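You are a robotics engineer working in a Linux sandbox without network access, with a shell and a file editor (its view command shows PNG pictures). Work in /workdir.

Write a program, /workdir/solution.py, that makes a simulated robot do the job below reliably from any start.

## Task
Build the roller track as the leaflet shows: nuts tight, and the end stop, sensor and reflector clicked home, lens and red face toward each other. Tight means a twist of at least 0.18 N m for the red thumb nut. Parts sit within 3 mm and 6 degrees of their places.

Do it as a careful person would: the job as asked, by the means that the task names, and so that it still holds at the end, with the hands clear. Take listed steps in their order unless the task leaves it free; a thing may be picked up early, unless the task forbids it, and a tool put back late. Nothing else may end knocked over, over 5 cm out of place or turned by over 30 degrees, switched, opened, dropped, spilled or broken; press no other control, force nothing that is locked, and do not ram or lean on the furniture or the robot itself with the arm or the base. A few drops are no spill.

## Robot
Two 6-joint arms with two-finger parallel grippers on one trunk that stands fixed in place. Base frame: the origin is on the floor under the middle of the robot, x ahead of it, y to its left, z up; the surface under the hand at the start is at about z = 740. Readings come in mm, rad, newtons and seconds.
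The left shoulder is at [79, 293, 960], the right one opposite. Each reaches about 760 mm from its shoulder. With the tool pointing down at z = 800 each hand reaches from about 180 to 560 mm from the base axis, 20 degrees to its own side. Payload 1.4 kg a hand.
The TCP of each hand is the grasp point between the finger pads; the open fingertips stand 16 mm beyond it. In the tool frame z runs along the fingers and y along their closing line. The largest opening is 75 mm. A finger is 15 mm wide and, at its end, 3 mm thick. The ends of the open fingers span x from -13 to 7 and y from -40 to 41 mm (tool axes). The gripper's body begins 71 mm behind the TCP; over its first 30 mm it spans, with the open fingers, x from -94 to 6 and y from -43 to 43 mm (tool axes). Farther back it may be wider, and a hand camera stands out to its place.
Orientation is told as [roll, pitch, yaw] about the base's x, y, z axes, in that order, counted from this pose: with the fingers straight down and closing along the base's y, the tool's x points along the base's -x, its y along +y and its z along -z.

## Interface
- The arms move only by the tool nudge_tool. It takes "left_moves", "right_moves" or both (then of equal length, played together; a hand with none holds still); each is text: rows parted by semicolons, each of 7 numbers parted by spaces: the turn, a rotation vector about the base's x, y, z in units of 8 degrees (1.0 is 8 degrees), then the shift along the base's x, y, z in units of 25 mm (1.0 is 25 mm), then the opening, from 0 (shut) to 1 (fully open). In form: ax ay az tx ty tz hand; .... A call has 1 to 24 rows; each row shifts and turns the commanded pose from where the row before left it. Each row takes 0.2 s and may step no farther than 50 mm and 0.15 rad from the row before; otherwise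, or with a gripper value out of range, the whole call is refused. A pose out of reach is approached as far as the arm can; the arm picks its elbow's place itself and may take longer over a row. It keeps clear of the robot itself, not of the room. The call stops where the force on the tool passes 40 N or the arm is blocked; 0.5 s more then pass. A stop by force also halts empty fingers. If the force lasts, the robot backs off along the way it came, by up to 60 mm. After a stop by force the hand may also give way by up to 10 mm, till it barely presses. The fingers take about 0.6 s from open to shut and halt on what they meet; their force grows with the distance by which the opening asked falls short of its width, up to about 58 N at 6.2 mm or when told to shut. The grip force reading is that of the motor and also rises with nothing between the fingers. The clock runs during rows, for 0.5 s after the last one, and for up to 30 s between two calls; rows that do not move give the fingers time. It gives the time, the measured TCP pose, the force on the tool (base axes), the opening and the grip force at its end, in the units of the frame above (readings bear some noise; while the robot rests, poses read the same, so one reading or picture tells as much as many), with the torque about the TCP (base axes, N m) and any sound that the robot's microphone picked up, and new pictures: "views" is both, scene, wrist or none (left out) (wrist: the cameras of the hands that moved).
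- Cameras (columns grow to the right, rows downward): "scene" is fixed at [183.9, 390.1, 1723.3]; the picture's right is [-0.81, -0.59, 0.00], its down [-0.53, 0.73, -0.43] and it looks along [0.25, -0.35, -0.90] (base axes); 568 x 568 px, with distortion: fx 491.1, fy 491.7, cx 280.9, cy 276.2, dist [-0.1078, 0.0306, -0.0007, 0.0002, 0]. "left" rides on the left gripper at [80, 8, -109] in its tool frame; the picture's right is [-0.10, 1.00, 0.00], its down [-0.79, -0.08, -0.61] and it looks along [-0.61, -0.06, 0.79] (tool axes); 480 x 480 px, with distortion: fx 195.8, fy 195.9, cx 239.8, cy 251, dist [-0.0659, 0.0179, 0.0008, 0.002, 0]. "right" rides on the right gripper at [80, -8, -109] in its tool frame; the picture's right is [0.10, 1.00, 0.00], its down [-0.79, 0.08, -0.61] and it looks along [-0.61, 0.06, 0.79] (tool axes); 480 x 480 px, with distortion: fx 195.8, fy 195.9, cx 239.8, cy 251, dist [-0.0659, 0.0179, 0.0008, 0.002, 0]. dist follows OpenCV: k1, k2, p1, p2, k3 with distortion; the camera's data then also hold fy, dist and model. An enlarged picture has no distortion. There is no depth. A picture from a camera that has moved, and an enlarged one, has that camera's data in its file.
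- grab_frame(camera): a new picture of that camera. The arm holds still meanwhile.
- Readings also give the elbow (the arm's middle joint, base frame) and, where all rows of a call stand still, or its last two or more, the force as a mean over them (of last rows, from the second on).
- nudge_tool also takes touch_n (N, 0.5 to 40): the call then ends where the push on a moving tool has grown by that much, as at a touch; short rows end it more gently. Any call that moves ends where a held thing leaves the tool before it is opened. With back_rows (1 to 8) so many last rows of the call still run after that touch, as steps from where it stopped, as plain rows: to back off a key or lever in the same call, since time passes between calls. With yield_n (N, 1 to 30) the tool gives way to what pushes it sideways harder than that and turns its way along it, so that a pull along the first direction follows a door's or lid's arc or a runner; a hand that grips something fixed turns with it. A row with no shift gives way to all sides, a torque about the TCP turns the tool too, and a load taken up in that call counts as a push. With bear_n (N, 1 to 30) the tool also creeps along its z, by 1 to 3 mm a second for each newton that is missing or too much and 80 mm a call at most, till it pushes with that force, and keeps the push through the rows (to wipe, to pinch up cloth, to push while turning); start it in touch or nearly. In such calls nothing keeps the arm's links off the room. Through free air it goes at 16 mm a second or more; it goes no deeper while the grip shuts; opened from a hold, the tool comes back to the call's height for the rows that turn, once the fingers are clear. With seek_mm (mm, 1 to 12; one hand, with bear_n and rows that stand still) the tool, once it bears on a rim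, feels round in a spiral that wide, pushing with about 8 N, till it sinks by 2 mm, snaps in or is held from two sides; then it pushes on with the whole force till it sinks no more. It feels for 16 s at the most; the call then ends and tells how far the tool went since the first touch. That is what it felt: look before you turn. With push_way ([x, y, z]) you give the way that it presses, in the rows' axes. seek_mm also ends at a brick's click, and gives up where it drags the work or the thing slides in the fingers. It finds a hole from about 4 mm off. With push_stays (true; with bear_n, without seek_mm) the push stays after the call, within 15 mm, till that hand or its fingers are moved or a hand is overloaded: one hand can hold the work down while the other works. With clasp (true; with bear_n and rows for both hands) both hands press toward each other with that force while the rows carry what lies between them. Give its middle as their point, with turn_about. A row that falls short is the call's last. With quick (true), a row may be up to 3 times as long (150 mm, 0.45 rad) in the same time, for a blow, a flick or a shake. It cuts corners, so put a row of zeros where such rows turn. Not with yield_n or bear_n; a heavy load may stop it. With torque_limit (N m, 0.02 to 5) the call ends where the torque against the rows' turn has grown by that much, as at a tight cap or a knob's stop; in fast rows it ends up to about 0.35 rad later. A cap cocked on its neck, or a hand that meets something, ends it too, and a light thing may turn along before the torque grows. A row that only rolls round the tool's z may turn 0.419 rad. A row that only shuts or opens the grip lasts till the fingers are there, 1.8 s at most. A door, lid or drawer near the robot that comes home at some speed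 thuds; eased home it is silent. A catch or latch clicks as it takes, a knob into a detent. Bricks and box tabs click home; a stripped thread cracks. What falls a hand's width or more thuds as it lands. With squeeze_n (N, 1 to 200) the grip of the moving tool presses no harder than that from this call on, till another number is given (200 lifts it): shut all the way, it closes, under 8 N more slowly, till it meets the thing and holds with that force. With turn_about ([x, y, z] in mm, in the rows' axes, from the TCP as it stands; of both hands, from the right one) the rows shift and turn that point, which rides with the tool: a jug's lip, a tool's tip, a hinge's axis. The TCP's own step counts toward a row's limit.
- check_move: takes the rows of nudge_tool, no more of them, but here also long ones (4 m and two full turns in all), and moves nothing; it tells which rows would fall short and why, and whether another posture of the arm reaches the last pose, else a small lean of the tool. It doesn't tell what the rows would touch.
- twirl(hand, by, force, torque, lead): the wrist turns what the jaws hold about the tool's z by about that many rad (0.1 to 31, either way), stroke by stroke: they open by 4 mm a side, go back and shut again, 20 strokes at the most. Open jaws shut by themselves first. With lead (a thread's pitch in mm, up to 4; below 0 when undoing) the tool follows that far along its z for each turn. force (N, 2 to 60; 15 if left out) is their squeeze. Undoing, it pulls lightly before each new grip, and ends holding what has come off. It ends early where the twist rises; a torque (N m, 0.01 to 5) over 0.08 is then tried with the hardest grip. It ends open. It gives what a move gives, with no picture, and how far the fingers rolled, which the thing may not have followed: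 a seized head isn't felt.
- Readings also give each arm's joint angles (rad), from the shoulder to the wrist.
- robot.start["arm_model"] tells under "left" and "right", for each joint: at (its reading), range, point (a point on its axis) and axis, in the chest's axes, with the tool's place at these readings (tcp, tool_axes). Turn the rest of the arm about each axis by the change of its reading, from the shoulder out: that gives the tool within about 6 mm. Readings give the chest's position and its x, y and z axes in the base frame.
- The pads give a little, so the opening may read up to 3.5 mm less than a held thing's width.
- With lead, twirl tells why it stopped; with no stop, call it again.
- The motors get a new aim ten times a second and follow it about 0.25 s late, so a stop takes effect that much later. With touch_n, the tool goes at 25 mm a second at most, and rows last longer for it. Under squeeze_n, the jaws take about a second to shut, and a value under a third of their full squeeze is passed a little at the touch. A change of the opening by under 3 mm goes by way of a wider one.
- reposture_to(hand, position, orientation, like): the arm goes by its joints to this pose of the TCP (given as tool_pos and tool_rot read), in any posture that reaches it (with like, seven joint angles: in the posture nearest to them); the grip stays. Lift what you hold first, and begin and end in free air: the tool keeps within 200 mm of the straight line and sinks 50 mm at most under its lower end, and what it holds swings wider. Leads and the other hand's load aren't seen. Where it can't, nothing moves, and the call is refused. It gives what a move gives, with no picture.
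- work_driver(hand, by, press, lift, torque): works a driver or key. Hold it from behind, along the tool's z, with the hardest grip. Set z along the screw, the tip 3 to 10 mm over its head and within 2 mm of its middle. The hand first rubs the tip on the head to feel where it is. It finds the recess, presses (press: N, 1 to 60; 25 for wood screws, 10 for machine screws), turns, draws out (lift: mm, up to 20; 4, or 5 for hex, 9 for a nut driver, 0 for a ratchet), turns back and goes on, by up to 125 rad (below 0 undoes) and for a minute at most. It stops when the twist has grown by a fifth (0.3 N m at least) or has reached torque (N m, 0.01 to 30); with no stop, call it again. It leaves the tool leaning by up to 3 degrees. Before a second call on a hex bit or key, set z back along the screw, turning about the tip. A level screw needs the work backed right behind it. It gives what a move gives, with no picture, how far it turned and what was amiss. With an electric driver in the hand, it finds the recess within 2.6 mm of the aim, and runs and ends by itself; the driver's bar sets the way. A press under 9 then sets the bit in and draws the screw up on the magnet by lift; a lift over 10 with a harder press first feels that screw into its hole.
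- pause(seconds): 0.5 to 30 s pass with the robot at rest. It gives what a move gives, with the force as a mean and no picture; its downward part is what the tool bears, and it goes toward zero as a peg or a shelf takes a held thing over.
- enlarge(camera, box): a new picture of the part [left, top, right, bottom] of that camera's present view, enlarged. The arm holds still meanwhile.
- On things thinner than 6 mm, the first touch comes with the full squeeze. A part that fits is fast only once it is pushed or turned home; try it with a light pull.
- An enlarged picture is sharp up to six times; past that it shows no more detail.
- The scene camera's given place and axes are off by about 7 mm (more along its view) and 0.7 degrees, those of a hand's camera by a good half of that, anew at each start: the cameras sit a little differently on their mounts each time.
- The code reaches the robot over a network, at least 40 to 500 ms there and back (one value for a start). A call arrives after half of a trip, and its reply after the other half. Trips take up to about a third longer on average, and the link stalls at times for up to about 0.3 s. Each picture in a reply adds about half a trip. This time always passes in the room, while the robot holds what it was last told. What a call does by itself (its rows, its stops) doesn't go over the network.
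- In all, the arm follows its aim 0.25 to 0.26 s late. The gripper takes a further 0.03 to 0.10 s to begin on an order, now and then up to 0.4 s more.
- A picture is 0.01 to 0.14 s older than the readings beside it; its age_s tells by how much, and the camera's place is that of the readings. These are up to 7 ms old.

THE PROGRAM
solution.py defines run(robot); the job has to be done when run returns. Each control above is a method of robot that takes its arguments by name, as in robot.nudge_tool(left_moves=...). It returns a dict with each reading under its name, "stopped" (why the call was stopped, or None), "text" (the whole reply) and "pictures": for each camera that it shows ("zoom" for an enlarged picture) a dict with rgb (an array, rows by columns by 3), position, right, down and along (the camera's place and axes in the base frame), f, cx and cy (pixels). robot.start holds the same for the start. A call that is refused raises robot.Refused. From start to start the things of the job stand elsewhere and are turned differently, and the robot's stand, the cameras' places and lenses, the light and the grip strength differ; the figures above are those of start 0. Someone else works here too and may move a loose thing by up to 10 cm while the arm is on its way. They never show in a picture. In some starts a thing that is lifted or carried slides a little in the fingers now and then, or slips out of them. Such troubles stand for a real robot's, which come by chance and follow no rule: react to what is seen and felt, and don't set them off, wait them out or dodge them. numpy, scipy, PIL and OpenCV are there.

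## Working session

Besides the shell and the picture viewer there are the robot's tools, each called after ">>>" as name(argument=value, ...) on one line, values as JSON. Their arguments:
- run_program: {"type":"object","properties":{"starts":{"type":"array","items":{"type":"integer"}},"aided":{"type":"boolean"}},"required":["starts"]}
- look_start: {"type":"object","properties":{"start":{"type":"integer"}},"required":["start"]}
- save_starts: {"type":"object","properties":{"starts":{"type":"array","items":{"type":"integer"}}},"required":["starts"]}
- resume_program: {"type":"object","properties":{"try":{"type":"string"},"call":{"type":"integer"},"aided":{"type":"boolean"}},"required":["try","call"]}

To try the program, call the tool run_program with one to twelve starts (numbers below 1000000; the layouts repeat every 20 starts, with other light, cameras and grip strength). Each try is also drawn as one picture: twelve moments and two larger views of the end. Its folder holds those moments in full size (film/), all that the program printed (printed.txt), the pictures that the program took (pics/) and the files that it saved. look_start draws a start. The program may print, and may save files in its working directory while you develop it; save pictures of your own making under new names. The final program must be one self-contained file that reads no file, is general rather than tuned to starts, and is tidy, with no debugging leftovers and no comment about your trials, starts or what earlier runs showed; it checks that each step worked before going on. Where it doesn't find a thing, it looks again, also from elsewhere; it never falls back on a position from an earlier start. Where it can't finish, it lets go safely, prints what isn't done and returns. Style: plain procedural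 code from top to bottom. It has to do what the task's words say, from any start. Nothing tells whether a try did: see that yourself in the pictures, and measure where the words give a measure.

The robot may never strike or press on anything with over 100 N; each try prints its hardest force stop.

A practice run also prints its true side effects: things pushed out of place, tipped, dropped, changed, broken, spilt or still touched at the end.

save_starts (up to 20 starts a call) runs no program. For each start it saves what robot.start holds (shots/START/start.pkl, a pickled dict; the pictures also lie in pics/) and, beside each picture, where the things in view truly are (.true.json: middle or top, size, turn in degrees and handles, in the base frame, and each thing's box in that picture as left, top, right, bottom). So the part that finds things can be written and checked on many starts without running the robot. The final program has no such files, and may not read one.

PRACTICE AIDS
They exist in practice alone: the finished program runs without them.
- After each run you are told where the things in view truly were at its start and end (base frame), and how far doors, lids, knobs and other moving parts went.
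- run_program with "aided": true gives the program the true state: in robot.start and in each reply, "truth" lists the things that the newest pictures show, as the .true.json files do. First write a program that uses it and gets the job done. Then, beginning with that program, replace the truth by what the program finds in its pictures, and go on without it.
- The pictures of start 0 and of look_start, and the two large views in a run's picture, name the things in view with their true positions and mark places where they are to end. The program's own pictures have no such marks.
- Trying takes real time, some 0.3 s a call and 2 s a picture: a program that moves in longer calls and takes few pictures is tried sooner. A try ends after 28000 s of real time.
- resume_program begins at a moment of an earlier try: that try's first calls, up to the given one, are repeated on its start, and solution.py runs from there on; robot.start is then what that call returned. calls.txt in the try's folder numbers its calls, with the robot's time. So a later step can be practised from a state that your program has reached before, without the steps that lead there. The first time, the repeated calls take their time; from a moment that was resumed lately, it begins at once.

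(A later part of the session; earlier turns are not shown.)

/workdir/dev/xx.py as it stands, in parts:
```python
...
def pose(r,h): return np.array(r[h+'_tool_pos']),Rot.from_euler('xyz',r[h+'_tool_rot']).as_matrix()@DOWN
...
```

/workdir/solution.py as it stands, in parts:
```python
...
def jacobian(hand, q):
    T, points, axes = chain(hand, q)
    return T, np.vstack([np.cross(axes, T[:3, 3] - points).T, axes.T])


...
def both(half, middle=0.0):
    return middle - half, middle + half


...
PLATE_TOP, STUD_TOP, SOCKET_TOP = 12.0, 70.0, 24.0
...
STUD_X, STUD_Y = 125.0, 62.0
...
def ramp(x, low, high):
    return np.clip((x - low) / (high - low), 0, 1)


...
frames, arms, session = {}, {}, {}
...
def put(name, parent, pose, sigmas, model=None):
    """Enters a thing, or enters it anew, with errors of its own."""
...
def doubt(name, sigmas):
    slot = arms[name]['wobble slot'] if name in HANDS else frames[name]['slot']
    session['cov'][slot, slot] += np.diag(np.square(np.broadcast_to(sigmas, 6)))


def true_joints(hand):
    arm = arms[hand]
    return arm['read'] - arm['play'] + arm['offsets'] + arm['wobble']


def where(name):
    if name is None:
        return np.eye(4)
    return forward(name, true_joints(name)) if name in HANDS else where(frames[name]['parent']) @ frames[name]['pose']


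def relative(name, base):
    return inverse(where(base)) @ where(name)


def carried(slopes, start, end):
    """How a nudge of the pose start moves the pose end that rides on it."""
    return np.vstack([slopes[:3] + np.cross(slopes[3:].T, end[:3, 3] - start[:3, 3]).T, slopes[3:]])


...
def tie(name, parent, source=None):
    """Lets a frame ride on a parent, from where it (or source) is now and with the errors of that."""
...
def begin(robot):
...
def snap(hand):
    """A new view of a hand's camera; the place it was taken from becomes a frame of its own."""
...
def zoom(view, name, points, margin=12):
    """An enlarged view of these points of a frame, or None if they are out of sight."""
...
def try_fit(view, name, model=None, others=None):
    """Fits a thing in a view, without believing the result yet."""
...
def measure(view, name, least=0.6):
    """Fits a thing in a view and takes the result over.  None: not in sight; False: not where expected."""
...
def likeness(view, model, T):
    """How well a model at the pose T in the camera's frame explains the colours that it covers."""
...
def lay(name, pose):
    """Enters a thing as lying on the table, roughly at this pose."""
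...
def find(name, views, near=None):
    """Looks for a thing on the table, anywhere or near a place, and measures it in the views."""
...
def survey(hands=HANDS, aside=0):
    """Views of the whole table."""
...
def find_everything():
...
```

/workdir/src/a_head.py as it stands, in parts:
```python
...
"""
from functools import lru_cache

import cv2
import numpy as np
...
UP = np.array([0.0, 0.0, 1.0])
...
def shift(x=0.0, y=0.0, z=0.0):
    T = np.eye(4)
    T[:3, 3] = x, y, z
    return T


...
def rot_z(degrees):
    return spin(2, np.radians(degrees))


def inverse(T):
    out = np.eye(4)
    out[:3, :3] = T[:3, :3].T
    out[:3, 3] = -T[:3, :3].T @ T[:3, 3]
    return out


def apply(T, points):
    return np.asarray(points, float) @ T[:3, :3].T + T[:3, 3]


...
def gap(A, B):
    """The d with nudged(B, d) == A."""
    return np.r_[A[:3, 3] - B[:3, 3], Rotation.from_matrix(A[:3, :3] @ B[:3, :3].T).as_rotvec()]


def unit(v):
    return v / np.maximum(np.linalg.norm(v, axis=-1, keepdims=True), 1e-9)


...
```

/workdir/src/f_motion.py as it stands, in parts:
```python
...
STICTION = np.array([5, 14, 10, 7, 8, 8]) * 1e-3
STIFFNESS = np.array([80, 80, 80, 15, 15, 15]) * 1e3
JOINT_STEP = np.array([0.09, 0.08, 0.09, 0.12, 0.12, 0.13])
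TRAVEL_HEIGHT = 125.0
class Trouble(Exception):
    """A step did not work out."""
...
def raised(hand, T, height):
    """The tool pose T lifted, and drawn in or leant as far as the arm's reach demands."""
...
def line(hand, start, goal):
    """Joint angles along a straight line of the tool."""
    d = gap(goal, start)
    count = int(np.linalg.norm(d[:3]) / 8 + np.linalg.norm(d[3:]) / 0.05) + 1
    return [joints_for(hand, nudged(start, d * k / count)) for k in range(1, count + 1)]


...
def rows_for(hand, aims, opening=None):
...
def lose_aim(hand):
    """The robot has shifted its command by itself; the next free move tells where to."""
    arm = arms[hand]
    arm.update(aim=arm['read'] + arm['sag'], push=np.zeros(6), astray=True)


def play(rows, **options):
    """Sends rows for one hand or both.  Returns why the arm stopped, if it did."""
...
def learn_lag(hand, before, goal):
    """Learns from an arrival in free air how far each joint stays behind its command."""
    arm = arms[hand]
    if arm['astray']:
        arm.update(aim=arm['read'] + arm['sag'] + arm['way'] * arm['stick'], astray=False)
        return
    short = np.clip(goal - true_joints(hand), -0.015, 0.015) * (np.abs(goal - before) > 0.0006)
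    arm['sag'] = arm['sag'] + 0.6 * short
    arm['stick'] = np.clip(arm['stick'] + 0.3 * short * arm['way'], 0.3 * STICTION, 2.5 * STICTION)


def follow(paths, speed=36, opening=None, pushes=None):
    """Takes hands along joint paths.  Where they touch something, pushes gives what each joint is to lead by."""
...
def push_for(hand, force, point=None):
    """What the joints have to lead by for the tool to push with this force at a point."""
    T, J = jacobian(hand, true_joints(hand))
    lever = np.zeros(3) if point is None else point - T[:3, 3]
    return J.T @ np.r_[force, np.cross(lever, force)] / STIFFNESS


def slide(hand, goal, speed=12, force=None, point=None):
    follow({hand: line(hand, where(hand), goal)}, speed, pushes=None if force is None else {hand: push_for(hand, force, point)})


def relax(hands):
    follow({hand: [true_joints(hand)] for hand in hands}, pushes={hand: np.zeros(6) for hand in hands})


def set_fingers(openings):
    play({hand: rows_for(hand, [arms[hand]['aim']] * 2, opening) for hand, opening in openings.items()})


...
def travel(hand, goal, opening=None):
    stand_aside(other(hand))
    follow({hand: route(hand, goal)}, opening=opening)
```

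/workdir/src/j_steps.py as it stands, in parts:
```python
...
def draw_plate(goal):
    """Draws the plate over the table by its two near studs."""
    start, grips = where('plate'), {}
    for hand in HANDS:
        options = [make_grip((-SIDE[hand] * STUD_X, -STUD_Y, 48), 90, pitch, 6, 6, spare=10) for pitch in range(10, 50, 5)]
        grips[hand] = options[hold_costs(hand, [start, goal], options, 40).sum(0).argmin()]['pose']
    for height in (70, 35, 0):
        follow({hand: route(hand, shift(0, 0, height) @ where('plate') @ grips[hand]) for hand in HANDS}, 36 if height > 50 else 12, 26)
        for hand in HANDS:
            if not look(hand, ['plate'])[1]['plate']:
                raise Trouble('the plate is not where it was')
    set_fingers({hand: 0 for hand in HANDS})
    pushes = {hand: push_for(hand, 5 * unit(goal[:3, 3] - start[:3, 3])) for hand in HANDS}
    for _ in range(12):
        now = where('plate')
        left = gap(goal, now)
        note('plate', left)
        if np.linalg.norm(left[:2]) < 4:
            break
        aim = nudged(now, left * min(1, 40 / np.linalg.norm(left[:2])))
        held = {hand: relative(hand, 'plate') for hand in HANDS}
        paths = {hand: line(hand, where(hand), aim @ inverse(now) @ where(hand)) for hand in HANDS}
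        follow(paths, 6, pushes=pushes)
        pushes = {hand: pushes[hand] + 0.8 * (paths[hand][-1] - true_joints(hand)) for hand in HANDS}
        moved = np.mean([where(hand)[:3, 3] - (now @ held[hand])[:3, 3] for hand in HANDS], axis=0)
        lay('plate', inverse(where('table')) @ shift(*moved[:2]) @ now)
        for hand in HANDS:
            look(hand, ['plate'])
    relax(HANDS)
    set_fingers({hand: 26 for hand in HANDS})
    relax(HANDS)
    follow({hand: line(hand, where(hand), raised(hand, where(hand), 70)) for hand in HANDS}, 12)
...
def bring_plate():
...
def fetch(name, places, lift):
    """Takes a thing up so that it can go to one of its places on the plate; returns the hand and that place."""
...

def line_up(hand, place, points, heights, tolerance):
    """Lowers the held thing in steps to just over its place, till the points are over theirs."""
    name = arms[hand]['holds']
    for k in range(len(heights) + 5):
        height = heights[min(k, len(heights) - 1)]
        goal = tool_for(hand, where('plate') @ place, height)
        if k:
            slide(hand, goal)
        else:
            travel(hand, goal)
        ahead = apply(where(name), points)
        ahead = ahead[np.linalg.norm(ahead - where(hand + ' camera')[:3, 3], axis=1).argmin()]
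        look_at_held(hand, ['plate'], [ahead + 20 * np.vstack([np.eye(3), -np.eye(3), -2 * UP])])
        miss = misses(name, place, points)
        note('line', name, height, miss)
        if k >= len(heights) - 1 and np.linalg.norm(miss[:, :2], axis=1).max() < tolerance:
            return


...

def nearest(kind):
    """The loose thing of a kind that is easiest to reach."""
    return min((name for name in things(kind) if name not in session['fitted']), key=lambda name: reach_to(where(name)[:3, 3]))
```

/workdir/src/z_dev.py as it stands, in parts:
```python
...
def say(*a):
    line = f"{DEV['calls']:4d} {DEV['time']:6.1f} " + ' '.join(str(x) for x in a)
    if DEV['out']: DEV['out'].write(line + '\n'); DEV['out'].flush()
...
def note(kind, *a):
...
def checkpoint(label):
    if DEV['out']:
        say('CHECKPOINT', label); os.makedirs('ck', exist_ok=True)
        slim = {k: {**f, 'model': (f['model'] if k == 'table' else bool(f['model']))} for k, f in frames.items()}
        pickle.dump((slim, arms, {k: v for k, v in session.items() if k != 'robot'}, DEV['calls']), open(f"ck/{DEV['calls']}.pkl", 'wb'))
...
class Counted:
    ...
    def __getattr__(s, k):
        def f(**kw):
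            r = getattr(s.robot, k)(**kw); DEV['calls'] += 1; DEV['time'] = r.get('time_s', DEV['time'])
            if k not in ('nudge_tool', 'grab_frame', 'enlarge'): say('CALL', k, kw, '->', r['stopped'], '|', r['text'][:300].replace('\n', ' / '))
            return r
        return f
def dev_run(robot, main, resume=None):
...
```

```bash
cd /workdir
python - <<'EOF'
def sub(path,a,b,count=1):
    s=open(path).read(); assert s.count(a)>=1,(path,a); open(path,'w').write(s.replace(a,b,count))
sub('src/a_head.py',"from functools import lru_cache\n","from functools import lru_cache\nfrom itertools import product\n")
sub('src/f_motion.py',"JOINT_STEP =","SCATTER = np.array([25, 40, 40, 30, 25, 30]) * 1e-4\nJOINT_STEP =")
sub('src/f_motion.py',"""    arm['sag'] = arm['sag'] + 0.6 * short
    arm['stick'] = np.clip(arm['stick'] + 0.3 * short * arm['way'], 0.3 * STICTION, 2.5 * STICTION)""","""    arm['sag'] = arm['sag'] + (0.25 + 0.4 * ramp(np.abs(goal - before).sum(), 0.1, 1)) * short
    arm['stick'] = np.clip(arm['stick'] + 0.15 * short * arm['way'], 0.3 * STICTION, 2.5 * STICTION)""")
sub('src/f_motion.py',"""def relax(hands):""","""def settle(hand, goal, points, tolerance, upright=0.4, tries=4):
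    \"\"\"Brings points that ride on the tool to where the tool pose goal has them.  Tells whether they are there.

    A joint that breaks loose overshoots a little, so as few joints are moved as will do.\"\"\"
    weights = np.r_[1, 1, upright, 25, 25, 25]
    for attempt in range(tries + 1):
        q = true_joints(hand)
        T, J = jacobian(hand, q)
        misses = np.array([weights * gap(goal @ shift(*point), T @ shift(*point)) for point in points])
        close = np.linalg.norm(misses, axis=1).max() < tolerance
        if close or attempt == tries:
            return close
        slopes, best = np.vstack([weights[:, None] * carried(J, T, T @ shift(*point)) for point in points]), np.inf
        for chosen in list(product((0, 1), repeat=6))[1:]:
            A = slopes * chosen
            step = np.linalg.solve(A.T @ A + 100 * np.eye(6), A.T @ misses.ravel())
            expected = np.sum((misses.ravel() - A @ step) ** 2) + np.sum((A * SCATTER) ** 2)
            if expected < best and np.abs(step) @ chosen > 0.0007:
                best, aim = expected, q + step
        follow({hand: [aim]}, 12)


def bear(hand, force, rows=3, **options):
    \"\"\"Lets the robot itself press straight down.  Returns its reply.\"\"\"
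    arm = arms[hand]
    down = np.linalg.solve(jacobian(hand, true_joints(hand))[1], np.r_[-UP, 0, 0, 0])
    way = unit(jacobian(hand, arm['read'])[1][:3] @ down)
    play({hand: rows_for(hand, [arm['aim']] * rows)}, bear_n=force, push_way=way.tolist(), **options)
    lose_aim(hand)


def relax(hands):""")
sub('src/z_dev.py',"if k not in ('nudge_tool', 'grab_frame', 'enlarge'): say('CALL', k, kw, '->', r['stopped'], '|', r['text'][:300].replace('\\n', ' / '))",
 "if k not in ('nudge_tool', 'grab_frame', 'enlarge') or set(kw) - {'left_moves', 'right_moves', 'camera', 'box'} or any(w in r['text'].lower() for w in ('sound', 'click', 'thud', 'heard')): say('CALL', k, {a: b for a, b in kw.items() if 'moves' not in a}, '->', r['stopped'], '|', ' / '.join(l for l in r['text'].split('\\n') if not l.startswith(('left_', 'right_', 'chest', 'time_s')))[:600], [x for x in r if not x.startswith(('left_', 'right_', 'chest')) and x not in ('time_s', 'text', 'stopped', 'pictures')])")
EOF
cat > src/i_handle.py <<'EOF'
# ---------------------------------------------------------------- taking up and setting down

def look(hand, *names):
    """Measures things with a hand's camera.  Tells whether the last one is as expected (None if out of sight)."""
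    view = snap(hand)
    return [measure(view, name) for name in names][-1]


def face_forward(hand, name):
    """Finds which way the sensor's lens or the reflector's red face looks."""
    view = zoom(snap(hand), name, frames[name]['model']['points'])
    start, parent, scores = frames[name]['pose'], frames[name]['parent'], {}
    for turn in range(0, 360, 30) if view else ():
        put(name, parent, start @ rot_z(turn), (2, 2, 1, 0.01, 0.01, 0.15))
        fit = try_fit(view, name)
        scores[turn] = likeness(view, frames[name]['model'], fit['pose']) + 0.2 * fit['share']
    note('facing', name, scores)
    put(name, parent, start @ rot_z(max(scores, key=scores.get, default=0)), (2, 2, 1, 0.01, 0.01, 0.15))
    if not (view and measure(view, name)):
        raise Trouble(f'the {name} cannot be made out')


def find_again(hand, name):
    """Looks for a thing that is not where it was: from here, from higher up, then over the whole table."""
    last = where(name)
    views = [snap(hand)]
    follow({hand: line(hand, where(hand), raised(hand, where(hand), 70))})
    views.append(snap(hand))
    if not (find(name, views, last) or find(name, survey([hand])) or find(name, survey())):
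        raise Trouble(f'the {name} is lost')


def check_place(hand, name):
    if not look(hand, name):
        find_again(hand, name)
        raise Trouble(f'the {name} had moved')


def fingertips(T):
    return apply(T, [(x, 0, 16) for x in (-5.3, 5.7)])


def take_up(hand, name, grip):
    """Takes a thing up and measures how it sits in the fingers."""
    def goal(height):
        return shift(0, 0, height) @ where(name) @ grip['pose']

    over = apply(where(name), frames[name]['model']['points'])[:, 2].max() + 5 - fingertips(goal(0))[:, 2].min()
    leeway = (grip['opening'] - grip['width']) / 2
    travel(hand, raised(hand, goal(0), over + 35), grip['opening'])
    check_place(hand, name)
    slide(hand, goal(over))
    check_place(hand, name)
    settle(hand, goal(over), [(0, 0, 12)], max(0.9, leeway / 3))
    slide(hand, goal(0), 8)
    settle(hand, goal(0), [(0, 0, 12)], 1.5, upright=1, tries=3)
    note('miss', name, gap(inverse(goal(0)) @ where(hand), np.eye(4)))
    set_fingers({hand: 0})
    note('width', name, arms[hand]['width'])
    if not -5 < arms[hand]['width'] - grip['width'] < 4:
        set_fingers({hand: grip['opening']})
        slide(hand, raised(hand, where(hand), over + 20))
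        raise Trouble(f'the fingers missed the {name}')
    tie(name, hand)
    arms[hand].update(holds=name, grip=grip)
    doubt(name, (1.5, 1.5, 1.5, 0.03, 0.03, 0.03))
    slide(hand, raised(hand, where(hand), 25), 8)
    look_at_held(hand)


def look_at_held(hand, *others):
    """Measures other things and then the held thing, which may have slid."""
    name, view = arms[hand]['holds'], snap(hand)
    for thing in others:
        measure(view, thing)
    for slid in (0.2, 5):
        doubt(name, slid * np.array([1, 0.2, 1, 0.004, 0.03, 0.004]))
        if measure(view, name):
            note('held', name, relative(name, hand))
            return
    raise Trouble(f'the {name} is not in the fingers')


def tool_for(hand, pose, height=0):
    """The tool's pose that has the held thing so high over this pose."""
    return shift(0, 0, height) @ pose @ inverse(relative(arms[hand]['holds'], hand))


def let_go(hand, parent):
    name = arms[hand]['holds']
    relax([hand])
    set_fingers({hand: arms[hand]['grip']['opening']})
    tie(name, parent)
    arms[hand]['holds'] = None
    doubt(name, (1, 1, 1, 0.01, 0.01, 0.01))
    slide(hand, raised(hand, where(hand), 45), 10)


def set_down(hand, pose):
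    name = arms[hand]['holds']
    travel(hand, raised(hand, tool_for(hand, pose), 40))
    look_at_held(hand, 'plate')
    slide(hand, tool_for(hand, pose, 4))
    slide(hand, tool_for(hand, pose), 4, force=-2 * UP)
    note('landed', name, gap(where(name), pose))
    let_go(hand, 'table')
    lay(name, inverse(where('table')) @ pose)
    if not look(hand, name):
        find_again(hand, name)


EOF
python - <<'EOF'
s=open('/workdir/src/j_steps.py').read()
s=s.replace("if not look(hand, ['plate'])[1]['plate']:","if not look(hand, 'plate'):").replace("look(hand, ['plate'])","look(hand, 'plate')")
s=s.replace("""        if np.linalg.norm(left[:2]) < 4:
            break""","""        if left[:3] @ unit(goal[:3, 3] - start[:3, 3]) < 5:
            break""")
s=s.replace("pushes = {hand: pushes[hand] + 0.8 * (paths","pushes = {hand: pushes[hand] + 0.6 * (paths").replace("push_for(hand, 5 * unit(goal","push_for(hand, 7 * unit(goal")
a=s.index('def line_up'); b=s.index('def nearest')
s=s[:a]+'''def line_up(hand, place, points, height, tolerance):
    """Holds the thing so high over its place on the plate that the points are over theirs."""
    name = arms[hand]['holds']
    for _ in range(4):
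        goal = tool_for(hand, where('plate') @ place, height)
        if np.linalg.norm(gap(goal, where(hand))[:3]) > 6:
            slide(hand, goal)
        settle(hand, goal, apply(relative(name, hand), points), tolerance)
        look_at_held(hand, 'plate')
        miss = misses(name, place, points) - height * UP
        note('line', name, height, miss)
        if np.linalg.norm(miss * (1, 1, 0.3), axis=1).max() < 1.3 * tolerance:
            return


'''+s[b:]
open('/workdir/src/j_steps.py','w').write(s)
EOF
cat > dev/s3.py <<'EOF'
def stairs(hand):
    arm=arms[hand]; base=arm['aim'].copy(); r0=arm['read'].copy(); off=np.zeros(6)
    for way,n in ((1,14),(-1,24),(1,18)):
        for k in range(n):
            off=off+way*STICTION/6
            play({hand: rows_for(hand,[base+off]*2)})
            say('stair',np.round(1000*off).astype(int),np.round(1000*(arm['read']-r0),1))
def main(robot):
    begin(robot); find_everything(); session['fitted'] = []
    checkpoint('surveyed')
    bring_plate()
    checkpoint('plate')
    name = nearest('rail'); y,z=STUD_Y,PLATE_TOP
    holes = [(x, 0, 0) for x in both(STUD_X)]
    entry = STUD_TOP - z
    hand, place = fetch(name, [shift(0, y, z) @ rot_z(turn) for turn in (0, 180)], entry + 8)
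    travel(hand, tool_for(hand, where('plate') @ place, entry+25))
    look_at_held(hand,'plate')
    checkpoint(name + ' held')
    stairs(hand)
    for off,mode in (((0,0),'plain'),((0,0),'plain'),((1,0),'plain'),((0,1.2),'plain'),((2,0),'seek'),((0,2),'seek'),((-2,-2),'seek'),((0,0),'seek')):
        say('TRIAL',off,mode)
        line_up(hand, shift(*off)@place, holes, entry+4, 0.7)
        slide(hand, tool_for(hand, where('plate') @ shift(*off)@place, entry - 5), 3, force=-2 * UP)
        look_at_held(hand,'plate'); m=misses(name,place,holes); note('pressed',m)
        if mode=='seek' and m[:,2].max()>entry-3:
            bear(hand,8,seek_mm=4)
            look_at_held(hand,'plate'); note('sought',misses(name,place,holes),arms[hand]['force'])
            play({hand: rows_for(hand,[arms[hand]['aim']]*3)}); note('after',misses(name,place,holes),arms[hand]['force'])
        h=misses(name,place,holes)[:,2].mean()
        slide(hand, shift(0,0,entry+12-h)@where(hand), 6)
        look_at_held(hand,'plate'); note('lifted',misses(name,place,holes))
def run(robot): dev_run(robot, main)
EOF
cat src/[a-z]_*.py dev/s3.py > solution.py; python -c "import ast;ast.parse(open('solution.py').read())"
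```

```text
(no output)
```

>>> run_program(starts=[0,12])

```text
start 0: the program ran to its end; ended at 359 s after 261 calls; force stops 0; side effects: track rail1 is still touched; picture: runs/014_start0/film.png
truly, at the start (base frame, mm): notched rail middle [576.0, 264.0, 757.0], turned 90.0 degrees; guide strip middle [585.0, -435.0, 746.0], turned -91.0 degrees; notched rail middle [690.0, 228.0, 757.0], turned -92.0 degrees; guide strip middle [633.0, -439.0, 746.0], turned -85.0 degrees; steel roller middle [447.0, 334.0, 760.0], turned -87.0 degrees; steel roller middle [443.0, 406.0, 760.0], turned -87.0 degrees; steel roller middle [453.0, 191.0, 760.0], turned -87.0 degrees; steel roller middle [448.0, 298.0, 760.0], turned -87.0 degrees; orange roller middle [451.0, 227.0, 760.0], turned -87.0 degrees; steel roller middle [450.0, 263.0, 760.0], turned -87.0 degrees; orange roller middle [445.0, 370.0, 760.0], turned -87.0 degrees; red thumb nut middle [714.0, -304.0, 747.0], turned -17.0 degrees; red thumb nut middle [729.0, -128.0, 747.0], turned 149.0 degrees; red thumb nut middle [324.0, -303.0, 747.0], turned 20.0 degrees; red thumb nut middle [429.0, -575.0, 747.0], turned -2.0 degrees; end stop middle [428.0, -454.0, 776.0], turned -89.0 degrees
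truly, at the end (base frame, mm): notched rail middle [456.0, -87.0, 843.0], turned 90.0 degrees; guide strip middle [585.0, -435.0, 746.0], turned -91.0 degrees; notched rail middle [690.0, 228.0, 757.0], turned -92.0 degrees; guide strip middle [633.0, -439.0, 746.0], turned -85.0 degrees; steel roller middle [447.0, 334.0, 760.0], turned -87.0 degrees; steel roller middle [443.0, 406.0, 760.0], turned -87.0 degrees; steel roller middle [453.0, 191.0, 760.0], turned -87.0 degrees; steel roller middle [448.0, 298.0, 760.0], turned -87.0 degrees; orange roller middle [451.0, 227.0, 760.0], turned -87.0 degrees; steel roller middle [450.0, 263.0, 760.0], turned -87.0 degrees; orange roller middle [445.0, 370.0, 760.0], turned -87.0 degrees; red thumb nut middle [714.0, -304.0, 747.0], turned -17.0 degrees; red thumb nut middle [729.0, -128.0, 747.0], turned 149.0 degrees; red thumb nut middle [324.0, -303.0, 747.0], turned 20.0 degrees; red thumb nut middle [429.0, -575.0, 747.0], turned -2.0 degrees; end stop middle [428.0, -454.0, 776.0], turned -89.0 degrees
real 632 s

start 12: the program ran to its end; ended at 573 s after 353 calls; force stops 0; side effects: track rail2 is still touched; picture: runs/014_start12/film.png
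truly, at the start (base frame, mm): notched rail middle [695.0, 317.0, 757.0], turned -84.0 degrees; guide strip middle [686.0, -400.0, 746.0], turned -96.0 degrees; notched rail middle [567.0, 362.0, 757.0], turned -67.0 degrees; guide strip middle [532.0, -354.0, 746.0], turned 90.0 degrees; steel roller middle [409.0, 347.0, 760.0], turned -86.0 degrees; steel roller middle [404.0, 419.0, 760.0], turned -86.0 degrees; steel roller middle [418.0, 204.0, 760.0], turned -86.0 degrees; steel roller middle [411.0, 311.0, 760.0], turned -86.0 degrees; orange roller middle [416.0, 240.0, 760.0], turned -86.0 degrees; steel roller middle [414.0, 276.0, 760.0], turned -86.0 degrees; orange roller middle [406.0, 383.0, 760.0], turned -86.0 degrees; red thumb nut middle [609.0, -364.0, 747.0], turned -118.0 degrees; red thumb nut middle [348.0, -204.0, 747.0], turned 105.0 degrees; red thumb nut middle [335.0, -493.0, 747.0], turned 119.0 degrees; red thumb nut middle [343.0, -371.0, 747.0], turned 56.0 degrees; end stop middle [437.0, -405.0, 776.0], turned -92.0 degrees
truly, at the end (base frame, mm): notched rail middle [695.0, 317.0, 757.0], turned -84.0 degrees; guide strip middle [686.0, -400.0, 746.0], turned -96.0 degrees; notched rail middle [500.0, -32.0, 805.0], turned -90.0 degrees; guide strip middle [535.0, -384.0, 746.0], turned -90.0 degrees; steel roller middle [409.0, 347.0, 760.0], turned -86.0 degrees; steel roller middle [404.0, 419.0, 760.0], turned -86.0 degrees; steel roller middle [418.0, 204.0, 760.0], turned -86.0 degrees; steel roller middle [411.0, 311.0, 760.0], turned -86.0 degrees; orange roller middle [416.0, 240.0, 760.0], turned -86.0 degrees; steel roller middle [414.0, 276.0, 760.0], turned -86.0 degrees; orange roller middle [406.0, 383.0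, 760.0], turned -86.0 degrees; red thumb nut middle [609.0, -364.0, 747.0], turned -118.0 degrees; red thumb nut middle [352.0, -301.0, 747.0], turned 104.0 degrees; red thumb nut middle [335.0, -493.0, 747.0], turned 119.0 degrees; red thumb nut middle [343.0, -371.0, 747.0], turned 56.0 degrees; end stop middle [437.0, -405.0, 776.0], turned -92.0 degrees
real 1003 s
```

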